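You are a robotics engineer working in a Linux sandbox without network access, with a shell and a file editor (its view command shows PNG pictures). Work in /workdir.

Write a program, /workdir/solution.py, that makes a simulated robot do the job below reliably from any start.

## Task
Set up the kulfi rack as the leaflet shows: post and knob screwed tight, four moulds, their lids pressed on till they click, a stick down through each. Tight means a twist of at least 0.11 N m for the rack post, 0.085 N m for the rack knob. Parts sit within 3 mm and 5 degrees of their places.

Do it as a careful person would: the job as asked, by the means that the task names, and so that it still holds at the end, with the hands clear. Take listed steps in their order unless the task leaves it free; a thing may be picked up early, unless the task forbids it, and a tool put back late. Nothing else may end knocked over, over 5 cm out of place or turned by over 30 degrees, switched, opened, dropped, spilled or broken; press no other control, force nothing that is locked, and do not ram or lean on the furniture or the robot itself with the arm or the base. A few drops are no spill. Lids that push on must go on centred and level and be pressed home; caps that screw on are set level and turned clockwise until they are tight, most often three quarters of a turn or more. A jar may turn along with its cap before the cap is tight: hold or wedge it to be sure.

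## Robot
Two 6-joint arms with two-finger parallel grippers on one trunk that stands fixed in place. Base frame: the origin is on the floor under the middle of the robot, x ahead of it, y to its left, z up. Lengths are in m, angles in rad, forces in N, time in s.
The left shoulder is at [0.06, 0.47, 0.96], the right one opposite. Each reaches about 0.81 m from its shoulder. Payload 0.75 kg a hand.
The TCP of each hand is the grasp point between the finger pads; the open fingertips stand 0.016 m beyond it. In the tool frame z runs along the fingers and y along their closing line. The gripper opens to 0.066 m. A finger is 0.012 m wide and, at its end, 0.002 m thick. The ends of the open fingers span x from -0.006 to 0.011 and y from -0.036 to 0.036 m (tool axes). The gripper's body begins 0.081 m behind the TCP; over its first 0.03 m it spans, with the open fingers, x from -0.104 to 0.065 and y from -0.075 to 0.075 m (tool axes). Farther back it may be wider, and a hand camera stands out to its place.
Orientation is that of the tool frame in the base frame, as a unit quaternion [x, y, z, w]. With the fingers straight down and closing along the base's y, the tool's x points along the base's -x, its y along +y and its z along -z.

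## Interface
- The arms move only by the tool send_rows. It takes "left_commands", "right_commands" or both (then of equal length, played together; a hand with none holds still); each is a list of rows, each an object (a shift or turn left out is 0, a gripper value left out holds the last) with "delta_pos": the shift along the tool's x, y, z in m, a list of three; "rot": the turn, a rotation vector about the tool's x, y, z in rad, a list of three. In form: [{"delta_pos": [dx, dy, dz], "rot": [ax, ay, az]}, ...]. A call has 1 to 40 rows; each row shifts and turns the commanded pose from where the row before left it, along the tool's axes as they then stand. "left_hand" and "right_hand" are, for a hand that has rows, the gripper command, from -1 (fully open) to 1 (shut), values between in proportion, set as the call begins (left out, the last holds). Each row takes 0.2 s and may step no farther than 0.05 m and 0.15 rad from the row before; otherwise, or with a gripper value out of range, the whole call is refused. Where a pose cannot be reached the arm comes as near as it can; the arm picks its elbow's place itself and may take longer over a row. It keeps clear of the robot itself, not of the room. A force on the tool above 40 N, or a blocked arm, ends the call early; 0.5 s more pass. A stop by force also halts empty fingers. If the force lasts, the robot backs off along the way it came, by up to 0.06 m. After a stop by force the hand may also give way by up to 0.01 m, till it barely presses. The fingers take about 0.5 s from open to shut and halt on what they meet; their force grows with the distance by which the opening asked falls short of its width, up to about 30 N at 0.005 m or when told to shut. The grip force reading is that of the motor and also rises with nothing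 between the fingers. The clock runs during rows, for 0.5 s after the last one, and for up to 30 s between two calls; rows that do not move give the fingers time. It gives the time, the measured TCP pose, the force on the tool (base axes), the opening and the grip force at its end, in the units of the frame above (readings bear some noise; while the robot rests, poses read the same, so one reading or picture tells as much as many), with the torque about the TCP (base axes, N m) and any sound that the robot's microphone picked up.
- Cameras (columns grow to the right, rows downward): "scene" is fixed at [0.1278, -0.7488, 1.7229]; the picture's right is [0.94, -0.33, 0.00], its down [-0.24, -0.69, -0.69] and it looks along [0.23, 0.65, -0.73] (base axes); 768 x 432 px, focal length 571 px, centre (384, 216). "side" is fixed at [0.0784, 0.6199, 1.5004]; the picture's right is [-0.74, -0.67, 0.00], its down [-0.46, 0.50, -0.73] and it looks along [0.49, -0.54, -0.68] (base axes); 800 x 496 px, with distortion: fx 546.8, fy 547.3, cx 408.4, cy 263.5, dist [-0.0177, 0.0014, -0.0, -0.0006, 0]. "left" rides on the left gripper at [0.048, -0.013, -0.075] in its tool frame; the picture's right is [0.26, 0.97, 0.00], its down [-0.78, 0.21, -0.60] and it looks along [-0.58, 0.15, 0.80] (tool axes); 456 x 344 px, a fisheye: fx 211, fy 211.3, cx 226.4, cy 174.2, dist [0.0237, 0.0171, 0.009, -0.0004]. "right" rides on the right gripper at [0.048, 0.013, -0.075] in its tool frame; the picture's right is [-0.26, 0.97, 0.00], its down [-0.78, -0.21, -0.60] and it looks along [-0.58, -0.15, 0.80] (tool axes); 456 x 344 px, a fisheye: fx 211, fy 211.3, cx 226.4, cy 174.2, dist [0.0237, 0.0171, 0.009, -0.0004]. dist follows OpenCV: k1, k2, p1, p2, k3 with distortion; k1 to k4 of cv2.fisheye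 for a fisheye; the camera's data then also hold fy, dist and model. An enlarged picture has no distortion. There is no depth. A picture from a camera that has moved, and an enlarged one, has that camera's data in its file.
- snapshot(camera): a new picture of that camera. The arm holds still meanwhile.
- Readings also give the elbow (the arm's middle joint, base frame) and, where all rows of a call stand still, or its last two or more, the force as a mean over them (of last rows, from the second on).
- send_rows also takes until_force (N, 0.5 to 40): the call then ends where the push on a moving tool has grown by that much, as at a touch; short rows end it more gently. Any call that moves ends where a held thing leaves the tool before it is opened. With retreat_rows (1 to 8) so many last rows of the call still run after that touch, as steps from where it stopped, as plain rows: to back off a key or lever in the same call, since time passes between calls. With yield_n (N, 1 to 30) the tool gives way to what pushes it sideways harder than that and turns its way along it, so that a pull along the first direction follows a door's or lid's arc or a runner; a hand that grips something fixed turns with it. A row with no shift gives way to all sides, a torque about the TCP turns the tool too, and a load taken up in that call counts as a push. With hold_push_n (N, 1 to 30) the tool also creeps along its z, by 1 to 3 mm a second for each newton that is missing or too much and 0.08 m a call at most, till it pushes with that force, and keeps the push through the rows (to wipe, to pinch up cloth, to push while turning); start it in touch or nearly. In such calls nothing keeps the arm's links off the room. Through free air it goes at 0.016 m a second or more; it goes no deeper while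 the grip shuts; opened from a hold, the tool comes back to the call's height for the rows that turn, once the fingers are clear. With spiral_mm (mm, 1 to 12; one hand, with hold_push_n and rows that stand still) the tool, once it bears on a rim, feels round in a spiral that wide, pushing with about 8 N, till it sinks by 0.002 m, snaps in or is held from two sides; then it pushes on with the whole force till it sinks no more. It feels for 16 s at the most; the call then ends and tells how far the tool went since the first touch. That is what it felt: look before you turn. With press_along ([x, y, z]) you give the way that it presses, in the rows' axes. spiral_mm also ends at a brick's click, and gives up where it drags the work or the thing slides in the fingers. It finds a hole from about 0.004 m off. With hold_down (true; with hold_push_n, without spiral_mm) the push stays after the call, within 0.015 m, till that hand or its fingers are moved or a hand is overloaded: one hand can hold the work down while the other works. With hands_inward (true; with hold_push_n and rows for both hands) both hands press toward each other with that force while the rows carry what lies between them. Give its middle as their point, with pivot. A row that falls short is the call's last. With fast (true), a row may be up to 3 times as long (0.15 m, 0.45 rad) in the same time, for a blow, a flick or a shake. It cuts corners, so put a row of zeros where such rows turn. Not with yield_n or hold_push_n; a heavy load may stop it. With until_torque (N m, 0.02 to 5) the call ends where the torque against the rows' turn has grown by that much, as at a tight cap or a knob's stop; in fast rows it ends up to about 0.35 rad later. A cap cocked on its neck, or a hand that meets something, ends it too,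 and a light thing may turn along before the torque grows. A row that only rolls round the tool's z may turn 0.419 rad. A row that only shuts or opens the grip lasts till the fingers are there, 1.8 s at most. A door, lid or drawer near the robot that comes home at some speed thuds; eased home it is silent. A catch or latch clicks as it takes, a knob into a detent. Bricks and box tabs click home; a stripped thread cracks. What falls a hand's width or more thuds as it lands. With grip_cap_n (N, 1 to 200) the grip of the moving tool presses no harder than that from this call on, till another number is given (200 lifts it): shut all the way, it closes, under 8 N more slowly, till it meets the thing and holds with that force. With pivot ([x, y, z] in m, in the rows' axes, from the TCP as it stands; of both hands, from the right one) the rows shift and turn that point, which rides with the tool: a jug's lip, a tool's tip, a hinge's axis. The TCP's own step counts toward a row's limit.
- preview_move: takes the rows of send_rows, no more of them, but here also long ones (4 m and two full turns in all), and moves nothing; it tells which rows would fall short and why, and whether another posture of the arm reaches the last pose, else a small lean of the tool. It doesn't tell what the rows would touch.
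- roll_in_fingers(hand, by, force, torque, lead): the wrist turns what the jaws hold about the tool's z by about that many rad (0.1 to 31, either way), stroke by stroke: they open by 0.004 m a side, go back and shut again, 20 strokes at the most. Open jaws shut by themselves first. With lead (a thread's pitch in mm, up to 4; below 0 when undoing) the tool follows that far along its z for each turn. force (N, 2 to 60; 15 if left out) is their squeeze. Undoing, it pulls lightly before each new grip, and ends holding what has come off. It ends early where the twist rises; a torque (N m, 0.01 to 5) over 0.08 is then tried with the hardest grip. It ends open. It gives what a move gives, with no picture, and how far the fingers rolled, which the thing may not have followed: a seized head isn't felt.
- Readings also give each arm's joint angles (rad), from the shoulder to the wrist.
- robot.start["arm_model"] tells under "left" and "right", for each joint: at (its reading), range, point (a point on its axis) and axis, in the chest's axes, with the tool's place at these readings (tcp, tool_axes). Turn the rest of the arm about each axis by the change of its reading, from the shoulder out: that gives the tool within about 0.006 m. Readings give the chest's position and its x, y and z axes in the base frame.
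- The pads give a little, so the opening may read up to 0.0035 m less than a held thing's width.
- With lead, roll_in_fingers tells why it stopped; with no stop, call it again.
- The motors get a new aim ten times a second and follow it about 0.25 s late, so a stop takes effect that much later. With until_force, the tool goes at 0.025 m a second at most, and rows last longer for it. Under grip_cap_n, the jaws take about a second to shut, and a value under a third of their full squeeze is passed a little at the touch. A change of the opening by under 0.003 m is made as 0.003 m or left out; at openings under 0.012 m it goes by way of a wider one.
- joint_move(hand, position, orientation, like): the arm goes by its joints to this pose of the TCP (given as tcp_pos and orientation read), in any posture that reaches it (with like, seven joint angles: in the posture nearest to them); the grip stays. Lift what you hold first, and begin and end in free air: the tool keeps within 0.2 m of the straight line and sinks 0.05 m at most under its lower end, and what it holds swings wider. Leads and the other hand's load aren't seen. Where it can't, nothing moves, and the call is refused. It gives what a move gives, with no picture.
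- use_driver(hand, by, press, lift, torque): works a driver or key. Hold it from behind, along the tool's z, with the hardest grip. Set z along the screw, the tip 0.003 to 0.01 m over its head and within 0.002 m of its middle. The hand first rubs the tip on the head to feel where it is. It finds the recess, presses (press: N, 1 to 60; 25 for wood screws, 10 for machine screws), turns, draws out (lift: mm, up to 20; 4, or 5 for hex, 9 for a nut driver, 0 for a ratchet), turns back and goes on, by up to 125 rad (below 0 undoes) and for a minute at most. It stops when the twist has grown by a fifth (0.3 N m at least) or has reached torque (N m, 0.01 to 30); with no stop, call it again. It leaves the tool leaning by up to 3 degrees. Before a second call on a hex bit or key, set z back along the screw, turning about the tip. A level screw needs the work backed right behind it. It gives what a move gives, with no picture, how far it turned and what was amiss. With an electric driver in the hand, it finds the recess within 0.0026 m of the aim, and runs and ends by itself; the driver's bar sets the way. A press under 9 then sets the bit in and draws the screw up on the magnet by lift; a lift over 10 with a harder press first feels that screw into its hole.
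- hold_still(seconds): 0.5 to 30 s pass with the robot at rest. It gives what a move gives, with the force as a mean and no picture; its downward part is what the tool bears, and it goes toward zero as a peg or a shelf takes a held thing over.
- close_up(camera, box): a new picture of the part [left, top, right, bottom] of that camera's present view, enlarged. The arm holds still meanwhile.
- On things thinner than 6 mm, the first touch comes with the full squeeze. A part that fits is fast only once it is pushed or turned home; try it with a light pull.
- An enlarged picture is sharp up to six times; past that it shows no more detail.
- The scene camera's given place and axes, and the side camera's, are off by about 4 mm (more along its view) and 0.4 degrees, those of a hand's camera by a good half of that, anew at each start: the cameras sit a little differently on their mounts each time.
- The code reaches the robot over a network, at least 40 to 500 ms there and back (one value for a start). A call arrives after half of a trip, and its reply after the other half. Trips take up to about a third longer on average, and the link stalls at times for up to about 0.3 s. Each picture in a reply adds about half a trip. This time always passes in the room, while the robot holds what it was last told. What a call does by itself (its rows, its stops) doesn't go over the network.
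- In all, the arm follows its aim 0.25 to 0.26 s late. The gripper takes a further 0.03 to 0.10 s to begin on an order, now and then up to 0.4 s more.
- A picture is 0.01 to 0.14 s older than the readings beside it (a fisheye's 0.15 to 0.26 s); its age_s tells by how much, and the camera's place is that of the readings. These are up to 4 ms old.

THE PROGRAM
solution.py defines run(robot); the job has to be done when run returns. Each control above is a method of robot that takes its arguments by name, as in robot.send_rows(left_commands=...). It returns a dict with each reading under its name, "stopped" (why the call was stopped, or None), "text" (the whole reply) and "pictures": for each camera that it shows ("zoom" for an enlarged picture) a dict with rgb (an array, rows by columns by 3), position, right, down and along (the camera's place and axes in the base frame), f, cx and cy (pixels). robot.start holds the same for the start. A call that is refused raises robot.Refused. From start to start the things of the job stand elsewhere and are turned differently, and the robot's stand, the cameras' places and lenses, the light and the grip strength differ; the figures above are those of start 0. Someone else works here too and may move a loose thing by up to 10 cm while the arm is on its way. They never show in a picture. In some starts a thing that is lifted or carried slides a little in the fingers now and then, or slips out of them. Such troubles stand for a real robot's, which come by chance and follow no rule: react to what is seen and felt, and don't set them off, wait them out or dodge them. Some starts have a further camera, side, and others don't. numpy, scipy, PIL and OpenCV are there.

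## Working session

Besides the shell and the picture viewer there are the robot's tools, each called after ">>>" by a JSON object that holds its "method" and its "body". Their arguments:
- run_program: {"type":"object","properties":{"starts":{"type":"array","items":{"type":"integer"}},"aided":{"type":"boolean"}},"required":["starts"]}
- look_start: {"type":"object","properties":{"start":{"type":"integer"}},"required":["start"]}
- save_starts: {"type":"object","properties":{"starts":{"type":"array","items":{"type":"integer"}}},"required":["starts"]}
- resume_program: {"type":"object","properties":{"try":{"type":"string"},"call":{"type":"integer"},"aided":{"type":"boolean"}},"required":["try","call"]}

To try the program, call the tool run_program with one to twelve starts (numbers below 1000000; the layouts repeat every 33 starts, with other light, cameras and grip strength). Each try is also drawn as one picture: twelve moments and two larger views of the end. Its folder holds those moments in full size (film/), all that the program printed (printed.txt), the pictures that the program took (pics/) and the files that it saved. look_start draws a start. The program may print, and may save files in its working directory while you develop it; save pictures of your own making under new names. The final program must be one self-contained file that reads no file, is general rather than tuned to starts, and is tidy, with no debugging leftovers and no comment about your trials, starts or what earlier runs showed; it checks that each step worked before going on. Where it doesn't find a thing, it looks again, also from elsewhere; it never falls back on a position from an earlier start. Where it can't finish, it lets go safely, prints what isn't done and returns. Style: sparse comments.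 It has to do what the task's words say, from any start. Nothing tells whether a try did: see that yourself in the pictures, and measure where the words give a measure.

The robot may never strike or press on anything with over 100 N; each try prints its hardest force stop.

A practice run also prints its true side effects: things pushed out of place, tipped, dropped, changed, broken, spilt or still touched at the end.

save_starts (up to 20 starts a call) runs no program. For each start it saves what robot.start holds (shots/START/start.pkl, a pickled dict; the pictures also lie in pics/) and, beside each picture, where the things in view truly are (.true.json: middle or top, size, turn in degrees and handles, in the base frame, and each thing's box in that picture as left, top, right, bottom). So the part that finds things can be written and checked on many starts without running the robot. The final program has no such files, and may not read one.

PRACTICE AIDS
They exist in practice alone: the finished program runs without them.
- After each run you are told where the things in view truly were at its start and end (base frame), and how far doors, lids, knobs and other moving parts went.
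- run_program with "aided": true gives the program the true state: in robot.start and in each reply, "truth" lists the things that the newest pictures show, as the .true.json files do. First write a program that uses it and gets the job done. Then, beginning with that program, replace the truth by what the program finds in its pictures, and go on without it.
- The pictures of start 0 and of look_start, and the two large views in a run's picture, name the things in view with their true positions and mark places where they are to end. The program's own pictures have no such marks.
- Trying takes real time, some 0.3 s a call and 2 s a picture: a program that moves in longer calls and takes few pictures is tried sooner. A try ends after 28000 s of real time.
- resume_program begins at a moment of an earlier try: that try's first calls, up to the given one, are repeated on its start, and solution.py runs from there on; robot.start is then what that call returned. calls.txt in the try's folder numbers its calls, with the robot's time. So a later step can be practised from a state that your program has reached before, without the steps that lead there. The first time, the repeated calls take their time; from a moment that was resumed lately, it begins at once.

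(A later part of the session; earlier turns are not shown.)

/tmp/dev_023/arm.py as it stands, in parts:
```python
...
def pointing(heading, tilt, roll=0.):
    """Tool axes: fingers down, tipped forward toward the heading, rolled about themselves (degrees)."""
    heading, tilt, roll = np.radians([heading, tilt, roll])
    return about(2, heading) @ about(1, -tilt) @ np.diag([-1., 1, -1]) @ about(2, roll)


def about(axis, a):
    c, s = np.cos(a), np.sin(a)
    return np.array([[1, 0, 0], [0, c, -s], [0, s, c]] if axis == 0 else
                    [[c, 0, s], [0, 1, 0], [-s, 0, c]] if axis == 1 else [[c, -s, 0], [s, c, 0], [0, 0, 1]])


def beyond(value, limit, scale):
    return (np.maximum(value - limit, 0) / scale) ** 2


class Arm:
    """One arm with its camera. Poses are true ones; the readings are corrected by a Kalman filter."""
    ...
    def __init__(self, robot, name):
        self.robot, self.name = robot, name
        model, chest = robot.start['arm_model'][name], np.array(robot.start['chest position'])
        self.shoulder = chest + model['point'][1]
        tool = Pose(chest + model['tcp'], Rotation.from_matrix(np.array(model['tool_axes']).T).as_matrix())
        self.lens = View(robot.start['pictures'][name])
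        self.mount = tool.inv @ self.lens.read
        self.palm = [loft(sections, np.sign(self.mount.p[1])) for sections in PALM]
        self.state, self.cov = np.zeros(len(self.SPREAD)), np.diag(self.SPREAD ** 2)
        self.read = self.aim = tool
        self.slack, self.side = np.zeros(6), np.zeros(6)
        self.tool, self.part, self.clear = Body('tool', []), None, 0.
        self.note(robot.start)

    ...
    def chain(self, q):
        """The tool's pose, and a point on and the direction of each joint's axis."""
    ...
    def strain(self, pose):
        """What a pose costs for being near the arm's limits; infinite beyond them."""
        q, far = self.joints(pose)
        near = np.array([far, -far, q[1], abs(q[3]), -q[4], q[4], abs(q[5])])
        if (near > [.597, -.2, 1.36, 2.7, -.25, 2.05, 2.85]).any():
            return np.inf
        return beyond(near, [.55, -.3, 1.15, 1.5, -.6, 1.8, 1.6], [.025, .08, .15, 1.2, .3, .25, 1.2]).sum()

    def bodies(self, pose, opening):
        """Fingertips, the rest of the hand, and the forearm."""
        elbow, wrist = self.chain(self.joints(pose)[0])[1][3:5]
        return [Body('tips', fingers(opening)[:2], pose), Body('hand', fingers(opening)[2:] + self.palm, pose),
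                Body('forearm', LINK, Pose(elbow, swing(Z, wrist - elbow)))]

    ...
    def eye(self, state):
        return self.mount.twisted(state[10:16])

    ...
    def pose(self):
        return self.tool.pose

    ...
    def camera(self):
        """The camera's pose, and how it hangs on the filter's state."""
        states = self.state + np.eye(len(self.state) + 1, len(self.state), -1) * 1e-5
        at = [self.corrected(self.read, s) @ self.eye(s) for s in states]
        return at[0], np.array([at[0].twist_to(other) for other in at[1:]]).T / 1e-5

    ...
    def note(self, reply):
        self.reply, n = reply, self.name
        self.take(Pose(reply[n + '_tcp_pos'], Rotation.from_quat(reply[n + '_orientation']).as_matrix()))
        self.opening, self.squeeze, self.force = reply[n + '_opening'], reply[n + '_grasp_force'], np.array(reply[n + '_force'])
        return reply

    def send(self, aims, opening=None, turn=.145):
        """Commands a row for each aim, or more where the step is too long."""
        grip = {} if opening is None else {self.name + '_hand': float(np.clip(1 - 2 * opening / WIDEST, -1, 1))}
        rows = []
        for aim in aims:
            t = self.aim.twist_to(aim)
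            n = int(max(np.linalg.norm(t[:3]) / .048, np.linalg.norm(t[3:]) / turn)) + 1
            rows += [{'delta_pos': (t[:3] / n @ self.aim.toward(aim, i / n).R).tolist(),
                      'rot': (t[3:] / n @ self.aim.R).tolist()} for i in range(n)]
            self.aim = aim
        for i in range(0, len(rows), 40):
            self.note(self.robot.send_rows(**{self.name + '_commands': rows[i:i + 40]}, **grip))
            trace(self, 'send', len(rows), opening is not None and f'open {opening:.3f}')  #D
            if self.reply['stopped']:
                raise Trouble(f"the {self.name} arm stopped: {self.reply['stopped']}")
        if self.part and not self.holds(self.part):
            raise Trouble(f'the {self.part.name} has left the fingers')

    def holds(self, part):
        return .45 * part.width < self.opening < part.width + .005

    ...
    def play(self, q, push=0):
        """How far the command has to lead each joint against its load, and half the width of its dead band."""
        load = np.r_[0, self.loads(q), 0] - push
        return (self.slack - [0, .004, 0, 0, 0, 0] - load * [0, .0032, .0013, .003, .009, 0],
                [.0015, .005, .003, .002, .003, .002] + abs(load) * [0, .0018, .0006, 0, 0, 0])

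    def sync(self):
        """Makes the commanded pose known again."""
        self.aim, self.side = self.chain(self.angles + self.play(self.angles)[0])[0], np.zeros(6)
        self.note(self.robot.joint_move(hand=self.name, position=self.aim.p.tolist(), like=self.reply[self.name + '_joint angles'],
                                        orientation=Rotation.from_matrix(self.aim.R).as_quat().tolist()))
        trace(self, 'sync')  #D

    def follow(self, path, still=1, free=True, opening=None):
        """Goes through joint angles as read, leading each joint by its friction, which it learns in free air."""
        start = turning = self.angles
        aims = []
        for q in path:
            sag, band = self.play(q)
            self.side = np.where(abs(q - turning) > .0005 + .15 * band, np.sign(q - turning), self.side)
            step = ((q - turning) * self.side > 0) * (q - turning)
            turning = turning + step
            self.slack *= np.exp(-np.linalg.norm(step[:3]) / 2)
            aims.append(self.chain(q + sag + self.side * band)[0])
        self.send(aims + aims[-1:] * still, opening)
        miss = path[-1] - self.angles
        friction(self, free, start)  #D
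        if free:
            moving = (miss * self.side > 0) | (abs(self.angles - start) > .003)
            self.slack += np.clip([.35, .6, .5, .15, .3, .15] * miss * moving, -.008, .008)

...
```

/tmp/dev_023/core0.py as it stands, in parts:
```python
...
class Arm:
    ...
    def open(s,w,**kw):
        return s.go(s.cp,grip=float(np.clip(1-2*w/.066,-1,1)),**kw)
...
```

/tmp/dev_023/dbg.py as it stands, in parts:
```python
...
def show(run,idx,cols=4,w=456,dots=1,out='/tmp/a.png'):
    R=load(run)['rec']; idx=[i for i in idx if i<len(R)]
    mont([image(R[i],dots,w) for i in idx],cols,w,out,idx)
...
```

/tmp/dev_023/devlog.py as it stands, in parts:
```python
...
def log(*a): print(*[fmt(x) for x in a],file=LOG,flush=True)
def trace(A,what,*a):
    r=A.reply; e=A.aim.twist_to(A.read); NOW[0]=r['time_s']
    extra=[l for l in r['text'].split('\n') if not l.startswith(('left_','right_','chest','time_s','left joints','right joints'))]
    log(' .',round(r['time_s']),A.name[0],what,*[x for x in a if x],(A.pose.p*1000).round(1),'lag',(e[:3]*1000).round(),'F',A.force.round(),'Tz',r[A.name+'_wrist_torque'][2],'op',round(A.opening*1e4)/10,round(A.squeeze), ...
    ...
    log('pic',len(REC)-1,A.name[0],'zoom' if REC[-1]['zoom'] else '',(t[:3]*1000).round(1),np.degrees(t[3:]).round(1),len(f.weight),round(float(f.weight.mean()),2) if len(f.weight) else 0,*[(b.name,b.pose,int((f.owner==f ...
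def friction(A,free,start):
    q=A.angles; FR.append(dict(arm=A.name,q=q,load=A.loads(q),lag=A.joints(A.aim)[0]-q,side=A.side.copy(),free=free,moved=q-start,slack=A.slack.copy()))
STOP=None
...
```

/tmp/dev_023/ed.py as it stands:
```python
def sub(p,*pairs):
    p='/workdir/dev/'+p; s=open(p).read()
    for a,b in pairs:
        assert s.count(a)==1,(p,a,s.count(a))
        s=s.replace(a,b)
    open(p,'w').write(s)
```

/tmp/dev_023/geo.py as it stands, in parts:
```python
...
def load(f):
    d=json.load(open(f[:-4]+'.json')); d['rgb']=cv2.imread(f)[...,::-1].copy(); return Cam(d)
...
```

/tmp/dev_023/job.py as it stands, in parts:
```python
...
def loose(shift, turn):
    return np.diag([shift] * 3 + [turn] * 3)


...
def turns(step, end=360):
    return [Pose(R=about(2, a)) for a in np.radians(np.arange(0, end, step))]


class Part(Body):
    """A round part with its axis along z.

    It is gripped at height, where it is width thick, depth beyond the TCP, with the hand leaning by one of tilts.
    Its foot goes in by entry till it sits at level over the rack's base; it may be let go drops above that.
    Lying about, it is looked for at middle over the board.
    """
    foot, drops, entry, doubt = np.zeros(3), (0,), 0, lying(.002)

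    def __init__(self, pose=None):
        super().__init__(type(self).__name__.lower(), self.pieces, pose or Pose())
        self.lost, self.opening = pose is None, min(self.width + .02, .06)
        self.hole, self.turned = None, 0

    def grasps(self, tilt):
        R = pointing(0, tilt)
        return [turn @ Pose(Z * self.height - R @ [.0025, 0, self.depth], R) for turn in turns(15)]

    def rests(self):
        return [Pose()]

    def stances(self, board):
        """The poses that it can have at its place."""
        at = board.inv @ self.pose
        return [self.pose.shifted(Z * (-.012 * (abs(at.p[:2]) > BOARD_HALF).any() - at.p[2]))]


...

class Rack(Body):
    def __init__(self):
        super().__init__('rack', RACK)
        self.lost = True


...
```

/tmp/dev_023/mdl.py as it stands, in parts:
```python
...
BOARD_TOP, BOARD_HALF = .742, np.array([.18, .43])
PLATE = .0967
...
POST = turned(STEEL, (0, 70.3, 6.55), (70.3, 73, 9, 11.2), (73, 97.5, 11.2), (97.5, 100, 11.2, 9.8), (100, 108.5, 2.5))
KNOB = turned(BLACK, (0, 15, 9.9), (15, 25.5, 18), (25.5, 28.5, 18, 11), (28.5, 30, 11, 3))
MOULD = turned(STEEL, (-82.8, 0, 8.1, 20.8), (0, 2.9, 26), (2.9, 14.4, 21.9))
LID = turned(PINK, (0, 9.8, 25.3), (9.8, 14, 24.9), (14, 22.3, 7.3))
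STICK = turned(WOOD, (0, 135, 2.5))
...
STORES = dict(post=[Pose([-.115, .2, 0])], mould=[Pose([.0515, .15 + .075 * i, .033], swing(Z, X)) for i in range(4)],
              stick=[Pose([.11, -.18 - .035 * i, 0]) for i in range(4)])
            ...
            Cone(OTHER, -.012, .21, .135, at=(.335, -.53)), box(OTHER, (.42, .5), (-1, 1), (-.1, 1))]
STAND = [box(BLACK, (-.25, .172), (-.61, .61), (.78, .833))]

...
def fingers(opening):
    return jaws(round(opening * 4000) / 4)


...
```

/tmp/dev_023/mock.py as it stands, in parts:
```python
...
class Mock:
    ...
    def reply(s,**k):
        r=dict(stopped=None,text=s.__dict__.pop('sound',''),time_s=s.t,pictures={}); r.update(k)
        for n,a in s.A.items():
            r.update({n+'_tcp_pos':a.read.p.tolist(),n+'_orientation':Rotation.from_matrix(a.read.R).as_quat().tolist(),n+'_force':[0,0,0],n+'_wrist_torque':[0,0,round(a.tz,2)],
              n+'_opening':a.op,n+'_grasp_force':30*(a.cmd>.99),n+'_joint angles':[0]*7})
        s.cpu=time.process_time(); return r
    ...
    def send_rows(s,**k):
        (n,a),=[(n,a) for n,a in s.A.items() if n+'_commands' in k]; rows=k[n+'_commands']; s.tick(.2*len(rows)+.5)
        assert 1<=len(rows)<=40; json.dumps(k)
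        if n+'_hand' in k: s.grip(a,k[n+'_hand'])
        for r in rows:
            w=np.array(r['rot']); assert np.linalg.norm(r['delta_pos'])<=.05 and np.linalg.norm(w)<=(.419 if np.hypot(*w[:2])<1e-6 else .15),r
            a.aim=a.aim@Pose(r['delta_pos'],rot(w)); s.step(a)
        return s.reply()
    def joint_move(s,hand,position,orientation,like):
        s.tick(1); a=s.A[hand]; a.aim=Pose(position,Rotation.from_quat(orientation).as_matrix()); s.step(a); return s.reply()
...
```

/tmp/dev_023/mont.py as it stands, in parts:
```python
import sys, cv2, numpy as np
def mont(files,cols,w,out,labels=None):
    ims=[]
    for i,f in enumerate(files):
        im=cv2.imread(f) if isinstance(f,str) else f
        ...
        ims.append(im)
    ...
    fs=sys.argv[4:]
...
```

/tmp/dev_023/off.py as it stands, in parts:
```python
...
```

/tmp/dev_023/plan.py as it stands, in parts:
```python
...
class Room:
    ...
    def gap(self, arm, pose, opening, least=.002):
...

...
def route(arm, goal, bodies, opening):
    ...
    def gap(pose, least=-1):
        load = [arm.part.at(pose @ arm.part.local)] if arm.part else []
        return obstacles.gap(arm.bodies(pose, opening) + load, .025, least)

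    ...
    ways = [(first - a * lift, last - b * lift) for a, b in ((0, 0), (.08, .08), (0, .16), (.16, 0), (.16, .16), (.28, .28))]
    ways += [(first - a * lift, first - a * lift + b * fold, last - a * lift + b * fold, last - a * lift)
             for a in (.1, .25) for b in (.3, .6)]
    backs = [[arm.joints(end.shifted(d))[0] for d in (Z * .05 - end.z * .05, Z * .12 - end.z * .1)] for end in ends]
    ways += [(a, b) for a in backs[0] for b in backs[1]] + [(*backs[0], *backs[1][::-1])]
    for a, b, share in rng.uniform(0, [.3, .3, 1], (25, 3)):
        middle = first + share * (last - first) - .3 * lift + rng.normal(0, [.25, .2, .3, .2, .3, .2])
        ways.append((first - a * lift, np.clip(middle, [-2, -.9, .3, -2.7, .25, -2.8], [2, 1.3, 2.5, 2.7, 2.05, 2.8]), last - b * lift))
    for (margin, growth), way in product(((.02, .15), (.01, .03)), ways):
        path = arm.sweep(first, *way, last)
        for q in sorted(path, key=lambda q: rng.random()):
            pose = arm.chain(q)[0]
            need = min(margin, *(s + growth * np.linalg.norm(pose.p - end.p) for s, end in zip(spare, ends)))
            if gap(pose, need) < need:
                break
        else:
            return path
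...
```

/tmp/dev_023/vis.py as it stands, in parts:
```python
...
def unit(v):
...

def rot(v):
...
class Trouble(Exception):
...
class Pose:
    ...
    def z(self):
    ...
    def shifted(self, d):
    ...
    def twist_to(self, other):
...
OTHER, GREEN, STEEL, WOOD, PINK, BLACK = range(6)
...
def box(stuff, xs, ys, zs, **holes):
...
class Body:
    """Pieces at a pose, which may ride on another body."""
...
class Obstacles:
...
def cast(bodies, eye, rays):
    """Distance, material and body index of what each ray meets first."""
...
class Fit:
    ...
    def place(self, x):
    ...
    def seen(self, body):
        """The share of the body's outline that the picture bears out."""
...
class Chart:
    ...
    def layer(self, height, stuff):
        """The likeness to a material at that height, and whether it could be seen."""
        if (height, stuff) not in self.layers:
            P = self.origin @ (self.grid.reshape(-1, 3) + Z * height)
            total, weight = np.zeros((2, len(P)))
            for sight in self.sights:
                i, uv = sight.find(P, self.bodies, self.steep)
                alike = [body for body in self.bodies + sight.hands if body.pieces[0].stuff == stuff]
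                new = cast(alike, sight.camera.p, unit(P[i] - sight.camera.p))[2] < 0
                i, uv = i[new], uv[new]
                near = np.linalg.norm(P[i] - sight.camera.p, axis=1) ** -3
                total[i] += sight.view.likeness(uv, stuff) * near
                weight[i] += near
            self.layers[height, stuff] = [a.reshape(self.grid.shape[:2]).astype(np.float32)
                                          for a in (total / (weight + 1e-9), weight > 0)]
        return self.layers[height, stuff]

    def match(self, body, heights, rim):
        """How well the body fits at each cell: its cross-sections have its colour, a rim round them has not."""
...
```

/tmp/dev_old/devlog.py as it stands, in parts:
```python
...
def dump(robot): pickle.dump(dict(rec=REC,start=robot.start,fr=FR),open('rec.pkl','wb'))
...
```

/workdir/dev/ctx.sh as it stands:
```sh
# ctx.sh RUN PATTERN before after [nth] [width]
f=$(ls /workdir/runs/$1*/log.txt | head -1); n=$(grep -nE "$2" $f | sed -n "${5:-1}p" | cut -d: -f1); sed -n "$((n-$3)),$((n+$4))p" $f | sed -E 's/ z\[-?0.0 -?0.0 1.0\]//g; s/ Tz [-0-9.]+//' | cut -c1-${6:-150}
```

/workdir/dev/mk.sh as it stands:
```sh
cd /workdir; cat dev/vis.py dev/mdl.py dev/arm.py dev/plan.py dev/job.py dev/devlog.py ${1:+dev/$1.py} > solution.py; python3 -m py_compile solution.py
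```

View /workdir/runs/023_start62/film.png

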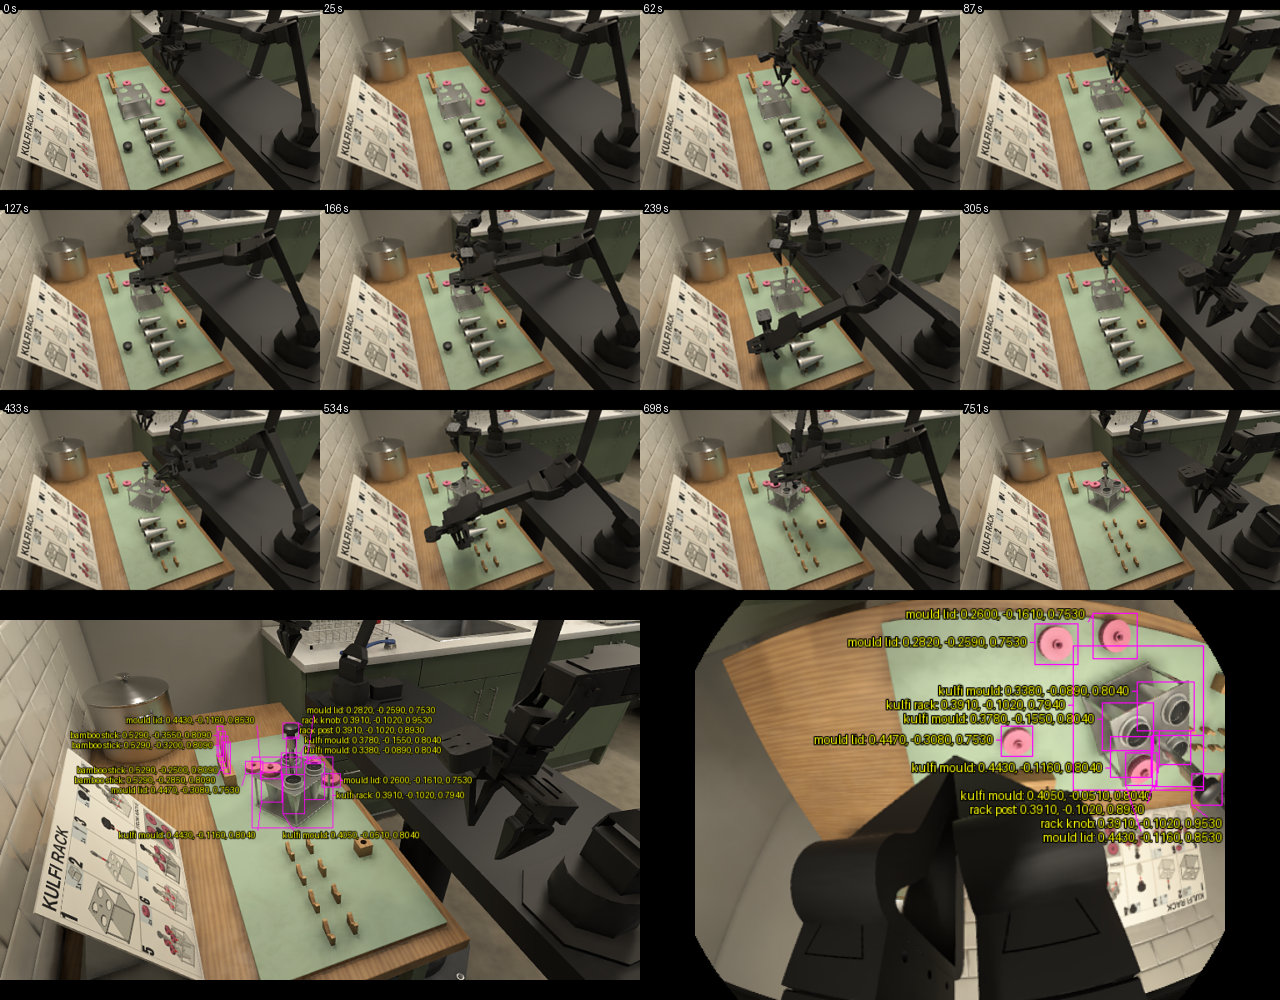

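```bash
cd /workdir && cat > /tmp/p3.py <<'E'
exec(open('/workdir/dev/off.py').read())
S=Obstacles([Body('stand',STAND)]); rows=[]
for d in sorted(glob.glob('/workdir/runs/02[0-3]*')):
    if not os.path.exists(d+'/rec.pkl'): continue
    D=pickle.load(open(d+'/rec.pkl','rb'))
    class Q: start=D['start']
    AA={n:Arm(Q,n) for n in ('left','right')}
    for f in D.get('fr',[]):
        A=AA[f['arm']]; p=A.chain(f['q']+f['lag'])[0]
        if p.p[0]>.4: continue
        g=[S.gap([Body('x',[pc],p)],.06) for pc in fingers(.04)[2:]+A.palm]
        if min(g)<.03: rows.append((min(g),d[-9:],f['arm'][0],p.p.round(3),(np.array(g)*1000).round().astype(int)))
rows.sort(key=lambda r:r[0]); seen={}
for r in rows:
    k=(r[1],r[2],r[4].argmin()); seen[k]=seen.get(k,0)+1
    if seen[k]<3: print(*r[1:])
E
python3 /tmp/p3.py; echo "knuckle knuckle rail motor d405 cam wrist"
```

```text
3_start62 r [ 0.233 -0.173  0.755] [ 60  14 -12  41  39  40  24]
3_start60 l [ 0.255 -0.076  0.863] [ 13  44  23  32  60 -11  16]
3_start62 r [ 0.237 -0.171  0.758] [60 17 -9 44 42 43 27]
3_start60 l [ 0.254 -0.076  0.893] [41 46 52 60 60  8 45]
0_start78 l [ 0.298 -0.05   0.874] [45 39 48 55 60 11 48]
3_start48 r [ 0.253 -0.133  0.777] [60 24 12 49 60 40 60]
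0_start45 l [ 0.3   -0.051  0.875] [47 40 48 55 60 13 48]
0_start12 l [ 0.301 -0.049  0.875] [48 40 48 55 60 14 48]
3_start43 r [ 0.272 -0.158  0.782] [41 56 36 48 60 14 60]
3_start43 r [ 0.272 -0.156  0.787] [41 56 39 51 60 15 60]
3_start48 r [ 0.253 -0.133  0.781] [60 24 16 50 60 40 60]
3_start36 l [ 0.291 -0.064  0.882] [48 45 55 60 60 18 58]
3_start62 l [ 0.334 -0.082  0.866] [60 60 36 33 60 48 20]
3_start35 l [ 0.315 -0.091  0.876] [50 60 31 37 60 31 21]
3_start64 r [ 0.275 -0.016  0.776] [59 60 54 59 60 21 60]
3_start36 l [ 0.287 -0.068  0.89 ] [52 50 60 60 60 21 60]
3_start64 r [ 0.276 -0.016  0.78 ] [60 60 56 60 60 22 60]
3_start48 r [0.253 0.133 0.829] [60 23 47 60 60 35 60]
3_start62 r [ 0.244 -0.169  0.817] [60 23 26 49 60 47 57]
3_start48 r [ 0.252 -0.132  0.794] [60 24 29 50 60 40 60]
3_start64 l [ 0.311 -0.113  0.877] [43 60 45 53 60 24 43]
3_start56 l [ 0.322 -0.098  0.885] [55 60 38 42 60 41 27]
3_start64 l [ 0.318 -0.104  0.876] [50 60 50 57 60 27 48]
3_start62 r [ 0.279 -0.244  0.774] [60 60 51 60 60 29 60]
3_start48 l [ 0.321 -0.079  0.866] [54 60 44 51 60 29 40]
knuckle knuckle rail motor d405 cam wrist
```

```bash
cd /workdir && sh dev/ctx.sh 023_start43 "did not go in" 27 0 1 150 | grep -v "^pic.*l zoomx"; echo; sh dev/ctx.sh 023_start56 "did not go in" 22 0 1 150
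```

```text
pic 146 r  [2.1 1 1.4] [-0.1 0.1 0.1] 690 0.7 (lid <[368.4 -161.5 882.9] z[-0.011 0.004 1.0]> 90 0.65)
watch left 2.07 False
 . 743 l send 38 open 0.066 [251.3 -108.4 917] lag [1 2 -5] F [0 1 4] op 66.1 0
  go miss [-1 2 -4 0 -2 -7] q [-1.54 0.97 1.07 1.3 1.08 -1.89]
pic 147 l  [0.5 3.1 -1.5] [0 0.1 -0.2] 899 0.63
 . 746 r send 6 [369.4 -150.5 903] lag [-4 -5 -13] F [-9 -8 0] op 13.6 33
pic 148 r  [0 0 0.5] [-0.1 0 0] 440 0.7 (lid <[368.9 -148.7 871.0] z[-0.009 0.004 1.0]> 97 0.67)
pic 149 l zoom [0.5 0 -0.2] [-0.1 -0.1 0] 506 0.51 (lid <[369.2 -147.9 870.6] z[-0.009 0.001 1.0]> 139 0.58)
over [-1.3 -1.3 16.9] [-0.009 0.001 1]
 . 748 r send 3 [371 -149.2 896.8] lag [-3 -4 -13] F [-8 -7 1] op 13.6 33
pic 150 r  [-0.1 0.1 0.2] [0 0 0] 432 0.69 (lid <[370.8 -147.3 864.5] z[-0.009 0.002 1.0]> 96 0.65)
pic 151 l zoom [0.1 0 -0.1] [0 0 0] 496 0.51 (lid <[371.0 -146.6 864.0] z[-0.008 0.004 1.0]> 142 0.57)
over [0.4 0 10.2] [-0.008 0.004 1]
 . 750 r send 3 [372.6 -147.5 890.9] lag [2 0 -8] F [1 1 4] op 13.6 33
over [2.79 2.59 4.34] [-0.016 -0.004 1]
 . 753 r send 14 [374 -146.1 887] lag [4 2 -1] F [4 0 14] op 14 33
pic 152 r  [0.2 -0.1 0.3] [0 0 0] 456 0.71 (lid <[373.5 -144.7 854.9] z[-0.002 0.032 0.999]> 91 0.71)
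pic 153 l zoom [0 -0.4 -0.1] [0 0 0] 438 0.51 (lid <[373.5 -144.3 854.2] z[0.01 0.029 1.0]> 140 0.63)
enter [3 2.37 0.48] [0.01 0.029 1]
 . 759 r send 21 [373.6 -146.5 887.3] lag [4 2 1] F [4 0 15] op 14 33
pic 154 r  [0.1 -0.3 0.6] [0 0 0] 450 0.68 (lid <[373.5 -144.1 855.4] z[-0.035 0.003 0.999]> 91 0.71)
pic 155 l zoom [-0.5 0.3 0] [-0.1 0 0] 435 0.57 (lid <[373.4 -142.9 854.8] z[-0.003 0.009 1.0]> 142 0.56)
enter [2.82 3.71 0.99] [-0.003 0.009 1]
 . 766 r send 30 [373.1 -148.1 887.9] lag [1 0 -11] F [8 3 7] op 14 33
pic 156 r  [0 0.1 0] [0 0 0] 442 0.69 (lid <[373.1 -144.7 855.4] z[0.001 0.001 1.0]> 89 0.72)
pic 157 l zoom [0 0.1 0] [0 0 0] 441 0.57 (lid <[373.1 -143.8 854.6] z[0.002 0.011 1.0]> 142 0.58)
enter [2.55 2.87 0.85] [0.002 0.011 1]
TROUBLE the lid did not go in

over [3.02 1.58 5.16] [-0.029 -0.016 0.999]
 . 810 r send 2 [335.4 -138.8 888.8] lag [0 -1 -24] F [2 11 -4] op 13.9 33
pic 161 r  [-0.3 0.2 -0.4] [0 0 -0.1] 362 0.55 (lid <[339.9 -137.1 856.2] z[-0.021 -0.016 1.0]> 91 0.67)
pic 162 l zoom [0 -0.1 0] [0 0 0] 304 0.52 (lid <[340.3 -137.8 856.5] z[-0.02 -0.014 1.0]> 135 0.68)
over [1.4 2.22 3.75] [-0.02 -0.014 1]
 . 812 r send 2 [336.3 -140.4 889.5] lag [1 -2 -23] F [4 6 -5] op 13.9 33
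pic 163 r  [-0.2 0.1 -0.7] [0 0 -0.1] 326 0.57 (lid <[341.3 -138.8 856.7] z[-0.03 -0.011 0.999]> 90 0.65)
pic 164 l zoom [0 0 0] [0 0 0] 313 0.5 (lid <[341.8 -139.7 857.7] z[-0.031 -0.014 0.999]> 137 0.64)
over [2.9 0.28 4.92] [-0.031 -0.014 0.999]
 . 814 r send 2 [335.2 -139 888.5] lag [1 -2 -23] F [3 8 -3] op 13.9 33
over [1.19 1.41 4.82] [-0.026 -0.021 0.999]
 . 817 r send 14 [336.2 -136.7 884.2] lag [2 2 -5] F [-3 -2 9] op 13.9 33
pic 165 r  [0.6 -0.2 0.2] [0 0 0] 355 0.56 (lid <[341.1 -135.7 852.1] z[0.014 0.002 1.0]> 76 0.68)
pic 166 l zoom [0.1 0.1 0] [0 0 0] 285 0.54 (lid <[341.4 -136.8 852.8] z[0.012 0.011 1.0]> 134 0.7)
enter [2.5 3.23 0.01] [0.012 0.011 1]
 . 823 r send 21 [339.1 -136.5 882.9] lag [4 3 -5] F [2 1 7] op 13.9 33
pic 167 r  [-0.1 -0.2 0.1] [0 0 0] 337 0.51 (lid <[343.0 -135.2 851.7] z[-0.01 -0.029 1.0]> 64 0.49)
pic 168 l zoom [0.4 0.4 0] [0 0 0] 277 0.34 (lid <[342.9 -135.1 851.4] z[0.009 -0.032 0.999]> 129 0.31)
enter [4.04 4.87 -1.34] [0.009 -0.032 0.999]
pic 169 r  [0 0.1 0] [0 0 0] 364 0.53 (lid <[341.8 -135.6 852.1] z[0.041 -0.034 0.999]> 85 0.6)
pic 170 l zoom [0.2 0.2 0] [0 0 0] 278 0.36 (lid <[342.7 -135.6 851.6] z[0.05 -0.031 0.998]> 130 0.35)
enter [3.77 4.36 -1.16] [0.05 -0.031 0.998]
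TROUBLE the lid did not go in
```

```bash
cd /workdir && cat > /tmp/p4.py <<'E'
exec(open('/workdir/dev/off.py').read())
ALL=[]
for d in sorted(glob.glob('/workdir/runs/023*')):
    D=pickle.load(open(d+'/rec.pkl','rb'))
    class Q: start=D['start']
    for n in ('left','right'):
        A=Arm(Q,n); F=[f for f in D['fr'] if f['arm']==n and f['free'] and abs(f['lag']).max()<.08]
        if len(F)<60: continue
        out=[]; rows=[]
        for f in F:
            A.slack=np.zeros(6); sag,band=A.play(f['q']); rows.append((f['lag']-sag,np.array(band),f['side'],f['moved'],f['slack']))
        L,B,S,M,K=map(np.array,zip(*rows)); ALL.append((L,B,S,M,K,np.array([f['load'] for f in F])))
        for j in range(6):
            ok=(M[:,j]*S[:,j]>.004)
            c=np.linalg.lstsq(np.c_[np.ones(ok.sum()),(S*B)[ok,j]],L[ok,j],rcond=None)[0]; res=L[ok,j]-c[0]-c[1]*(S*B)[ok,j]
            out.append(f'{c[0]*1000:5.1f} {c[1]:4.2f} ({res.std()*1000:3.1f})')
        print(d[-3:],n[0],*out,sep=' | ')
pickle.dump(ALL,open('/tmp/fr.pkl','wb'))
E
python3 /tmp/p4.py
```

```text
t33 | l |   0.4 1.34 (1.6) |  -1.8 1.08 (4.0) |   3.8 0.76 (8.0) |  -2.0 1.66 (4.4) |   0.6 1.49 (4.7) |   2.6 1.16 (4.8)
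t33 | r |  -1.8 1.73 (2.7) |   0.5 1.01 (7.8) |  -7.8 1.79 (9.3) |   0.4 0.74 (7.3) |   6.8 1.63 (10.4) |  -4.8 0.84 (11.2)
t35 | l |  -2.5 1.52 (3.5) |   4.1 1.09 (3.7) |  -5.5 1.54 (6.2) |   0.7 1.61 (4.7) |  -0.6 1.15 (4.1) |  -0.8 1.24 (6.1)
t35 | r |  -0.7 2.07 (2.2) |   1.6 1.18 (8.3) |  -7.9 1.71 (15.9) |  -0.8 0.29 (9.4) |   7.5 1.37 (10.9) |   1.5 0.13 (11.3)
t36 | l |  -1.4 1.48 (3.5) |   0.8 1.17 (4.3) |  -3.1 1.06 (7.5) |  -1.3 1.48 (4.7) |   0.4 1.10 (6.4) |  -0.6 -0.02 (5.3)
t36 | r |   0.8 1.66 (3.8) |  -1.5 1.16 (6.1) |  -7.3 1.29 (7.8) |   0.0 -0.03 (9.0) |   7.6 0.97 (6.1) |   0.6 0.27 (10.7)
t42 | r |  -0.5 0.96 (1.3) |   0.5 1.17 (2.9) |  -8.8 1.12 (8.1) |  -2.2 0.49 (3.7) |   7.9 0.63 (7.5) |   3.5 0.01 (5.6)
t43 | l |   0.2 1.69 (2.5) |   3.5 1.08 (4.6) |  -3.1 1.39 (8.2) |   0.3 2.64 (7.0) |  -0.5 1.07 (4.3) |   0.4 1.63 (7.5)
t43 | r |   1.4 1.17 (3.6) |  -2.0 1.07 (8.1) |  -4.9 1.61 (8.4) |  -1.0 0.75 (5.4) |   7.2 1.33 (8.9) |   1.1 0.21 (7.6)
t48 | l |  -1.7 1.15 (2.3) |   0.2 1.17 (3.5) |  -3.7 1.11 (5.7) |  -2.3 0.91 (3.7) |   3.1 1.52 (4.6) |  -1.1 -0.16 (7.1)
t48 | r |  -1.8 2.51 (2.8) |   1.4 0.95 (7.7) | -14.4 1.76 (9.0) |   1.1 0.69 (5.2) |  12.6 1.32 (7.9) |   0.2 0.39 (9.2)
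t53 | r |  -0.1 2.00 (2.7) |   2.6 1.10 (3.7) |  -5.6 1.66 (7.6) |   0.6 0.56 (3.3) |   4.5 0.84 (7.0) |   1.3 1.62 (4.2)
t56 | l |  -1.4 1.08 (2.3) |   2.1 1.10 (4.1) |  -3.3 1.12 (7.8) |  -2.5 1.90 (3.6) |  -1.2 1.34 (5.1) |   0.0 1.63 (5.2)
t56 | r |   1.1 1.63 (5.4) |  -3.1 1.10 (10.3) |  -7.0 1.59 (11.6) |  -4.1 0.54 (12.1) |   8.5 1.15 (12.1) |   4.9 0.07 (17.0)
t60 | l |  -1.4 0.90 (2.9) |   8.7 1.04 (16.5) |  -1.7 1.37 (12.6) |  -2.8 2.28 (14.4) |  -3.3 0.25 (12.2) |   4.7 2.81 (20.0)
t60 | r |   2.1 1.53 (4.1) |  -3.5 1.10 (6.9) | -17.0 1.39 (8.7) |  -2.0 0.05 (6.6) |  16.9 1.58 (9.7) |   1.1 0.19 (11.7)
t62 | l |   1.2 2.24 (2.1) |   1.0 1.17 (2.6) |  -2.8 0.77 (4.5) |  -1.8 1.15 (4.2) |  -0.3 0.89 (3.9) |   0.7 0.06 (4.2)
t62 | r |  -0.0 1.00 (2.8) |   1.4 1.13 (7.8) |  -2.5 1.14 (7.2) |  -0.9 -0.37 (12.4) |   5.3 0.87 (7.9) |   0.2 0.11 (13.1)
t64 | l |   1.4 2.02 (2.5) |   6.7 1.08 (4.7) |  -7.9 1.65 (7.1) |  -0.2 2.86 (5.3) |   0.4 0.23 (5.2) |  -0.3 0.78 (4.8)
t64 | r |   3.6 1.09 (4.3) |   6.7 1.02 (7.3) | -26.2 1.39 (12.3) |  -2.8 -0.24 (9.3) |  18.1 1.32 (9.3) |  -0.6 -0.20 (15.1)
```

```bash
cd /workdir && python3 - <<'E'
import re,glob,numpy as np
res={}
for f in sorted(glob.glob('runs/023*/log.txt')):
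    kind=None; overs=[]; ent=[]
    def flush():
        global overs,ent
        if overs and ent: res.setdefault(kind,[]).append((round(float(np.hypot(*overs[-1][:2])),1),len(overs)-1,len(ent),[round(float(np.hypot(*e[:2])),1) for e in ent][0],ent[0][2]))
        overs=[];ent=[]
    for l in open(f):
        if l.startswith('plan'): flush(); kind=l.split()[1]
        m=re.match(r'(over|enter) \[(.*?)\]',l)
        if m: (overs if m[1]=='over' else ent).append([float(x) for x in m[2].split()])
    flush()
for k,v in res.items(): print(k,'(off, steps, enters, off after, z)',*sorted(v))
E
```

```text
Post (off, steps, enters, off after, z) (0.2, 4, 1, 0.4, -3.79) (0.3, 2, 1, 0.3, -3.56) (0.3, 5, 1, 0.6, -3.31) (0.6, 5, 1, 0.3, -3.66) (0.7, 4, 1, 0.1, -3.86) (0.8, 4, 1, 0.5, -3.48) (0.9, 5, 1, 0.3, -3.97) (1.4, 4, 1, 0.3, -3.64) (1.6, 4, 1, 0.3, -3.84) (1.6, 5, 1, 0.4, -3.58) (1.8, 3, 1, 0.6, -3.4) (1.9, 4, 1, 0.3, -3.67)
Knob (off, steps, enters, off after, z) (0.1, 5, 1, 1.0, -2.97) (0.2, 5, 1, 0.4, -2.48) (0.6, 4, 1, 0.2, -2.46) (0.6, 5, 1, 0.2, -2.58) (1.1, 3, 1, 0.5, -2.54) (1.1, 5, 1, 0.4, -2.51) (1.3, 5, 1, 0.3, -2.61) (1.3, 5, 1, 0.3, -2.6) (1.4, 5, 1, 0.3, -2.55) (1.5, 5, 2, 0.6, -0.979) (1.7, 4, 1, 0.8, -2.65) (1.8, 2, 1, 0.4, -2.49)
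Lid (off, steps, enters, off after, z) (0.2, 2, 1, 1.9, -7.2) (0.2, 5, 1, 1.9, -8.7) (0.5, 5, 1, 1.4, -7.9) (0.6, 4, 1, 0.5, -8.4) (0.6, 4, 1, 1.3, -8.2) (0.6, 4, 2, 1.3, -2.97) (0.6, 5, 1, 0.3, -7.2) (0.8, 2, 1, 1.5, -8.5) (0.8, 3, 1, 1.0, -6.66) (0.8, 3, 1, 1.0, -5.64) (0.8, 3, 1, 1.3, -8.4) (0.8, 5, 1, 1.4, -6.03) (0.8, 5, 1, 1.5, -5.54) (0.8, 5, 1, 1.7, -7.9) (0.9, 3, 1, 0.4, -8.4) (0.9, 3, 1, 0.8, -8.5) (0.9, 3, 1, 1.6, -8.4) (0.9, 4, 1, 0.4, -8.4) (1.0, 5, 1, 0.4, -8.3) (1.0, 5, 1, 1.5, -8.9) (1.1, 4, 1, 1.3, -7.3) (1.4, 2, 1, 0.9, -8.8) (1.5, 3, 1, 0.1, -7.5) (1.5, 5, 1, 1.1, -8.4) (1.6, 4, 1, 0.5, -6.83) (1.6, 5, 2, 2.0, -1.66) (1.7, 3, 1, 0.4, -8.5) (1.8, 3, 1, 2.0, -6.29) (1.8, 5, 3, 4.1, 0.01) (1.9, 3, 1, 0.9, -8.7) (1.9, 5, 1, 0.4, -6.93) (2.0, 2, 1, 1.0, -7.4) (2.0, 5, 1, 1.6, -5.83) (3.2, 2, 1, 0.3, -7.2) (3.8, 2, 3, 3.8, 0.48)
Stick (off, steps, enters, off after, z) (0.1, 2, 1, 0.4, -12.9) (0.1, 5, 1, 0.5, -18.3) (0.3, 2, 1, 0.1, -15.1) (0.3, 2, 1, 0.4, -17.4) (0.4, 5, 1, 0.1, -14.3) (0.4, 5, 1, 0.5, -9.6) (0.5, 2, 1, 0.6, -12.5) (0.5, 3, 1, 0.6, -14.5) (0.5, 4, 1, 0.3, -15.4) (0.6, 5, 1, 0.3, -9.3) (0.6, 5, 1, 0.5, -10.1) (0.7, 2, 1, 0.3, -15.6) (0.7, 5, 1, 0.7, -14.8) (0.9, 5, 1, 0.4, -14.0) (1.0, 2, 1, 1.0, -13.5) (1.1, 2, 1, 0.6, -13.2) (1.2, 2, 1, 0.7, -15.2) (1.2, 4, 1, 0.2, -14.1) (1.2, 5, 1, 0.4, -13.7) (1.2, 5, 1, 0.7, -13.1) (1.3, 3, 1, 0.4, -12.9) (1.3, 3, 1, 0.6, -9.8) (1.4, 2, 1, 1.5, -15.9) (1.5, 2, 1, 0.4, -16.5) (1.5, 3, 1, 0.2, -14.4) (1.8, 2, 1, 0.9, -12.1) (1.8, 5, 1, 0.7, -11.9) (1.8, 5, 1, 0.9, -15.3) (1.9, 2, 1, 1.3, -12.8) (1.9, 3, 1, 0.3, -17.3) (1.9, 4, 1, 0.3, -14.8) (2.6, 2, 1, 2.0, -15.6)
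```

```bash
cd /workdir && grep -c MOVED runs/023*/log.txt | tr '\n' ' '; grep -A22 "## stick 1" runs/023_start48/log.txt | grep -E "^pic" | cut -c1-60; python3 - <<'E'
import sys; sys.argv=['x']
exec(open('/workdir/dev/dbg.py').read())
import re
L=open('/workdir/runs/023_start48/log.txt').read().split('## stick 1')[1]
i=[int(x) for x in re.findall(r'pic (\d+) . zoom',L)][0]; j=int(re.findall(r'pic (\d+)',L)[2])
show('023_start48',[j,i],2,600,0)
E
```

```text
runs/023_start144/log.txt:0 runs/023_start33/log.txt:0 runs/023_start35/log.txt:1 runs/023_start36/log.txt:1 runs/023_start42/log.txt:0 runs/023_start43/log.txt:0 runs/023_start48/log.txt:0 runs/023_start53/log.txt:0 runs/023_start56/log.txt:0 runs/023_start60/log.txt:0 runs/023_start62/log.txt:1 runs/023_start64/log.txt:0 pic 163 r  [0.6 -0.8 -1.4] [0 0.2 0] 531 0.72 (stick <[474.4
pic 164 r  [-0.1 0.3 -0.9] [0.1 0 0] 499 0.7 (stick <[474.3 
pic 165 r  [0.2 -0.5 -0.4] [0 0.1 0] 554 0.72 (stick <[472.5
pic 166 r  [0.5 -0.4 -0.2] [0.1 0 0] 506 0.78 (stick <[446.9
pic 167 l  [-0.7 1.1 0.5] [0 0 -0.1] 750 0.71
pic 168 r  [-0.1 0 0] [0 0 0] 125 0.87 (stick <[432.4 -98.5 
pic 169 l zoom [-0.2 -0.6 -0.3] [0 0 0] 254 0.7 (stick <[432
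```

View /tmp/a.png

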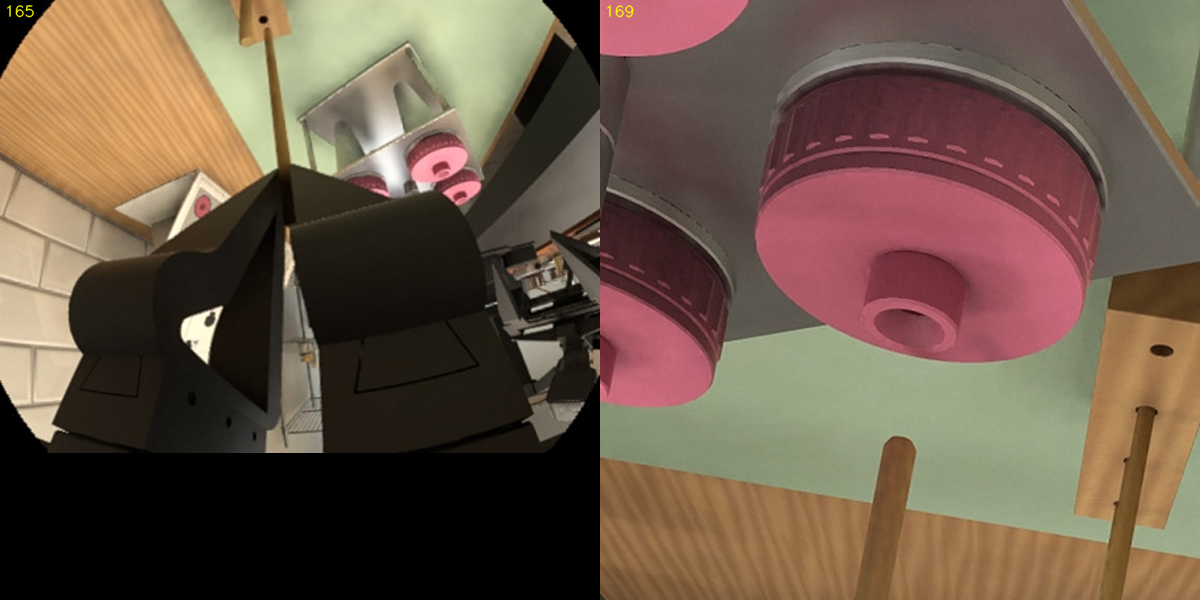

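```bash
cd /workdir && cp -r dev /tmp/dev_pre024 && sed -i 's/\blying(/flat(/g' dev/job.py && cat > /tmp/e1.py <<'E'
import sys; sys.path.insert(0,'/workdir/dev')
from ed import sub
sub('mdl.py',("STAND = [box(BLACK, (-.25, .172), (-.61, .61), (.78, .833))]","STAND = [box(BLACK, (-.25, .183), (-.61, .61), (.78, .84))]"))
sub('vis.py',("""                alike = [body for body in self.bodies + sight.hands if body.pieces[0].stuff == stuff]
                new = cast(alike, sight.camera.p, unit(P[i] - sight.camera.p))[2] < 0
""","""                new = cast(self.bodies + sight.hands, sight.camera.p, unit(P[i] - sight.camera.p))[1] != stuff
"""))
sub('arm.py',
("""        self.read = self.aim = tool
""","""        self.read, self.aim, self.shunned = tool, None, []
"""),
('''        """What a pose costs for being near the arm's limits; infinite beyond them."""''',
 '''        """What a pose costs for being near the arm's limits, or near one where it was stopped; infinite beyond the limits."""'''),
("""        return beyond(near, [.55, -.3, 1.15, 1.5, -.6, 1.8, 1.6], [.025, .08, .15, 1.2, .3, .25, 1.2]).sum()
""","""        stops = sum(np.linalg.norm(pose.p - bad.p) < .04 and np.trace(pose.R @ bad.R.T) > 2.85 for bad in self.shunned)
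        return beyond(near, [.55, -.3, 1.15, 1.5, -.6, 1.8, 1.6], [.025, .08, .15, 1.2, .3, .25, 1.2]).sum() + 2 * stops
"""),
("""        for i in range(0, len(rows), 40):
""","""        aim, self.aim = self.aim, None
        for i in range(0, len(rows), 40):
"""),
("""            trace(self, 'send', len(rows), opening is not None and f'open {opening:.3f}')  #D
            if self.reply['stopped']:
                raise Trouble(f"the {self.name} arm stopped: {self.reply['stopped']}")
        if self.part and not self.holds(self.part):
            raise Trouble(f'the {self.part.name} has left the fingers')
""","""            trace(self, aim, 'send', len(rows), opening is not None and f'open {opening:.3f}')  #D
            if self.part and not self.holds(self.part):
                raise Trouble(f'the {self.part.name} has left the fingers')
            if self.reply['stopped'] or 'out of reach' in self.reply['text']:
                self.shunned.append(self.pose)
                raise Trouble(f'the {self.name} arm was stopped')
        self.aim = aim
"""),
("return .45 * part.width < self.opening","return .2 * part.width < self.opening"),
('''        """Makes the commanded pose known again."""
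        self.aim, self.side = self.chain(self.angles + self.play(self.angles)[0])[0], np.zeros(6)
        self.note(self.robot.joint_move(hand=self.name, position=self.aim.p.tolist(), like=self.reply[self.name + '_joint angles'],
                                        orientation=Rotation.from_matrix(self.aim.R).as_quat().tolist()))
        trace(self, 'sync')  #D
''','''        """Makes the commanded pose known again; where that is refused, the hand rises a little first."""
        for _ in range(5):
            if self.aim:
                return
            aim, like = self.chain(self.angles + self.play(self.angles)[0])[0], self.reply[self.name + '_joint angles']
            try:
                self.note(self.robot.joint_move(hand=self.name, position=aim.p.tolist(), like=like,
                                                orientation=Rotation.from_matrix(aim.R).as_quat().tolist()))
                self.aim, self.side = aim, np.zeros(6)
            except self.robot.Refused:
                self.note(self.robot.send_rows(**{self.name + '_commands': [{'delta_pos': (.02 * Z @ self.read.R).tolist()}]}))
            trace(self, aim, 'sync', bool(self.aim))  #D
        raise Trouble(f'the {self.name} arm is stuck')
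'''),
("""        friction(self, free, start)  #D
        if free:
""","""        friction(self, free, start, path[-1])  #D
        if free and np.linalg.norm(self.chain(path[-1])[0].p - self.read.p) > .025:
            raise Trouble(f'the {self.name} arm did not arrive')
        if free:
"""))
sub('plan.py',
("obstacles.gap(arm.bodies(pose, opening) + load, .025, least)","obstacles.gap(arm.bodies(pose, opening) + load, .045, least)"),
("for (margin, growth), way in product(((.02, .15), (.01, .03)), ways):","for (margin, growth), way in product(((.04, .3), (.02, .15), (.01, .03))[not arm.part:], ways):"))
sub('devlog.py',("def trace(A,what,*a):\n    r=A.reply; e=A.aim.twist_to(A.read)","def trace(A,aim,what,*a):\n    r=A.reply; e=aim.twist_to(A.read)"),
("def friction(A,free,start):","def friction(A,free,start,goal):"),("moved=q-start,","moved=q-start,miss=A.chain(goal)[0].p-A.read.p,"),
("if not l.startswith(('left_'","if not l.startswith(('stops so far','left_'"))

s=open('/workdir/dev/job.py').read()
a,b=s.index('class Part(Body):'),s.index('class Rack(Body):')
s=s[:a]+'''FALLEN = loose(.004, .1)


class Part(Body):
    """A round part with its axis along z.

    It is gripped at height, where it is width thick, depth beyond the TCP, with the hand leaning by one of tilts.
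    Its foot goes in by entry till it sits at level over the rack's base; it may be let go drops above that.
    Lying about, it is looked for at middle over the board, and its axis leans by about one of leans.
    """
    foot, drops, entry, doubt = np.zeros(3), (0,), 0, flat(.002)

    def __init__(self, pose=None):
        super().__init__(type(self).__name__.lower(), self.pieces, pose or Pose())
        self.lost, self.opening = pose is None, min(self.width + .02, .06)
        self.hole, self.turned = None, 0

    @property
    def upright(self):
        return self.pose.z[2] > .85

    def approaches(self):
        """The tilts to try; a negative one has the hand rolled half round."""
        return self.tilts if self.upright else [*range(self.tilts[0], 116, 10), -90]

    def grasps(self, tilt):
        R = pointing(0, tilt)
        return [turn @ Pose(Z * self.height - R @ [.0025, 0, self.depth], R) for turn in turns(15)]

    def rest(self, lean):
        """Its pose on a flat top, with its axis leaning toward x by so many degrees."""
        R = about(1, np.radians(lean))
        P = self.at(Pose(R=R)).points
        return Pose([-(P[:, 0].min() + P[:, 0].max()) / 2 * bool(lean), 0, -P[:, 2].min()], R)

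    def stances(self, board):
        """The upright poses that it can have at its place."""
        at = board.inv @ self.pose
        return [self.pose.shifted(Z * (-.012 * (abs(at.p[:2]) > BOARD_HALF).any() - at.p[2]))]

    def tumbles(self, base):
        """The poses that it can have fallen into on a base."""
        return [base @ turn @ self.rest(lean) for lean in self.leans if lean for turn in turns(180 if self.leans[0] else 30)]


class Post(Part):
    pieces, height, width, depth, tilts, leans = POST, .087, .022, .003, range(30, 80, 10), (86, 72, 100)
    level, entry, middle, catch, thread = PLATE, .0083, .01, .0038, 25


class Knob(Part):
    pieces, height, width, depth, tilts, leans = KNOB, .02, .036, .008, range(10, 70, 10), (0, 62, 90, 165)
    level, entry, middle, catch, thread = PLATE + .1, .009, .02, .0026, 38


class Mould(Part):
    pieces, height, width, depth, tilts, leans = MOULD, .0135, .0438, .008, range(70, 120, 5), (78, 62, 94)
    level, entry, middle, foot, drops = PLATE, .0828, .018, -Z * .0828, (.004, .012, .02, .03)

    def approaches(self):
        return [*self.tilts, -90]


class Lid(Part):
    pieces, height, width, tilts, leans = LID, .018, .0146, range(0, 75, 5), (0, 25)
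    level, entry, middle = PLATE + .0036, .0108, .011

    def approaches(self):
        return self.tilts

    def grasps(self, tilt):
        R = pointing(0, tilt)
        at = Z * (.0148 - (R @ [.0084, 0, .016])[2]) - (R @ [.0035, 0, .0135]) * [1, 1, 0]
        return [turn @ Pose(at, R) for turn in turns(15)]

    def stances(self, board):
        """Across the board's edge a lid tips over till its rim is on the table."""
        at = (board.inv @ self.pose @ (Z * self.middle)) * [1, 1, 0]
        axis = np.argmax(abs(at[:2]) - BOARD_HALF)
        out, over = np.eye(3)[axis] * np.sign(at[axis]), abs(at[axis]) - BOARD_HALF[axis]
        found = [Pose(at - Z * .012 * (over > .02))] * int(over < .006 or over > .024)
        if -.003 < over < .032:
            tilt = np.arcsin(.012 / (.0253 + max(over - .004, 0)))
            R = rot(np.cross(Z, out) * tilt)
            found.append(Pose(at - out * over + R @ out * (over - self.middle * np.sin(tilt)) / np.cos(tilt), R))
        return [board @ pose for pose in found]


class Stick(Part):
    pieces, height, width, depth, tilts, leans = STICK, .123, .005, .008, range(10, 70, 10), (90, 74, 106)
    level, entry, middle, doubt = PLATE - .0786, .1045, .0025, np.diag([.002, .002, .0005, .04, .04, .001])

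    def stances(self, board):
        """In the post's block a stick leans to some side."""
        hole = board @ STORES['post'][0]
        return [hole @ turn @ Pose(-X * .0045, about(1, .29)) for turn in turns(20)] + [hole]


'''+s[b:]
open('/workdir/dev/job.py','w').write(s)
E
python3 /tmp/e1.py; grep -n "flat(" dev/job.py | head -3
```

```text
3:def flat(shift, turn=.002):
34:    foot, drops, entry, doubt = np.zeros(3), (0,), 0, flat(.002)
270:                if self.refine(body, poses, sight, flat(.006, .08) if rack else flat(.003)) > .3:
```

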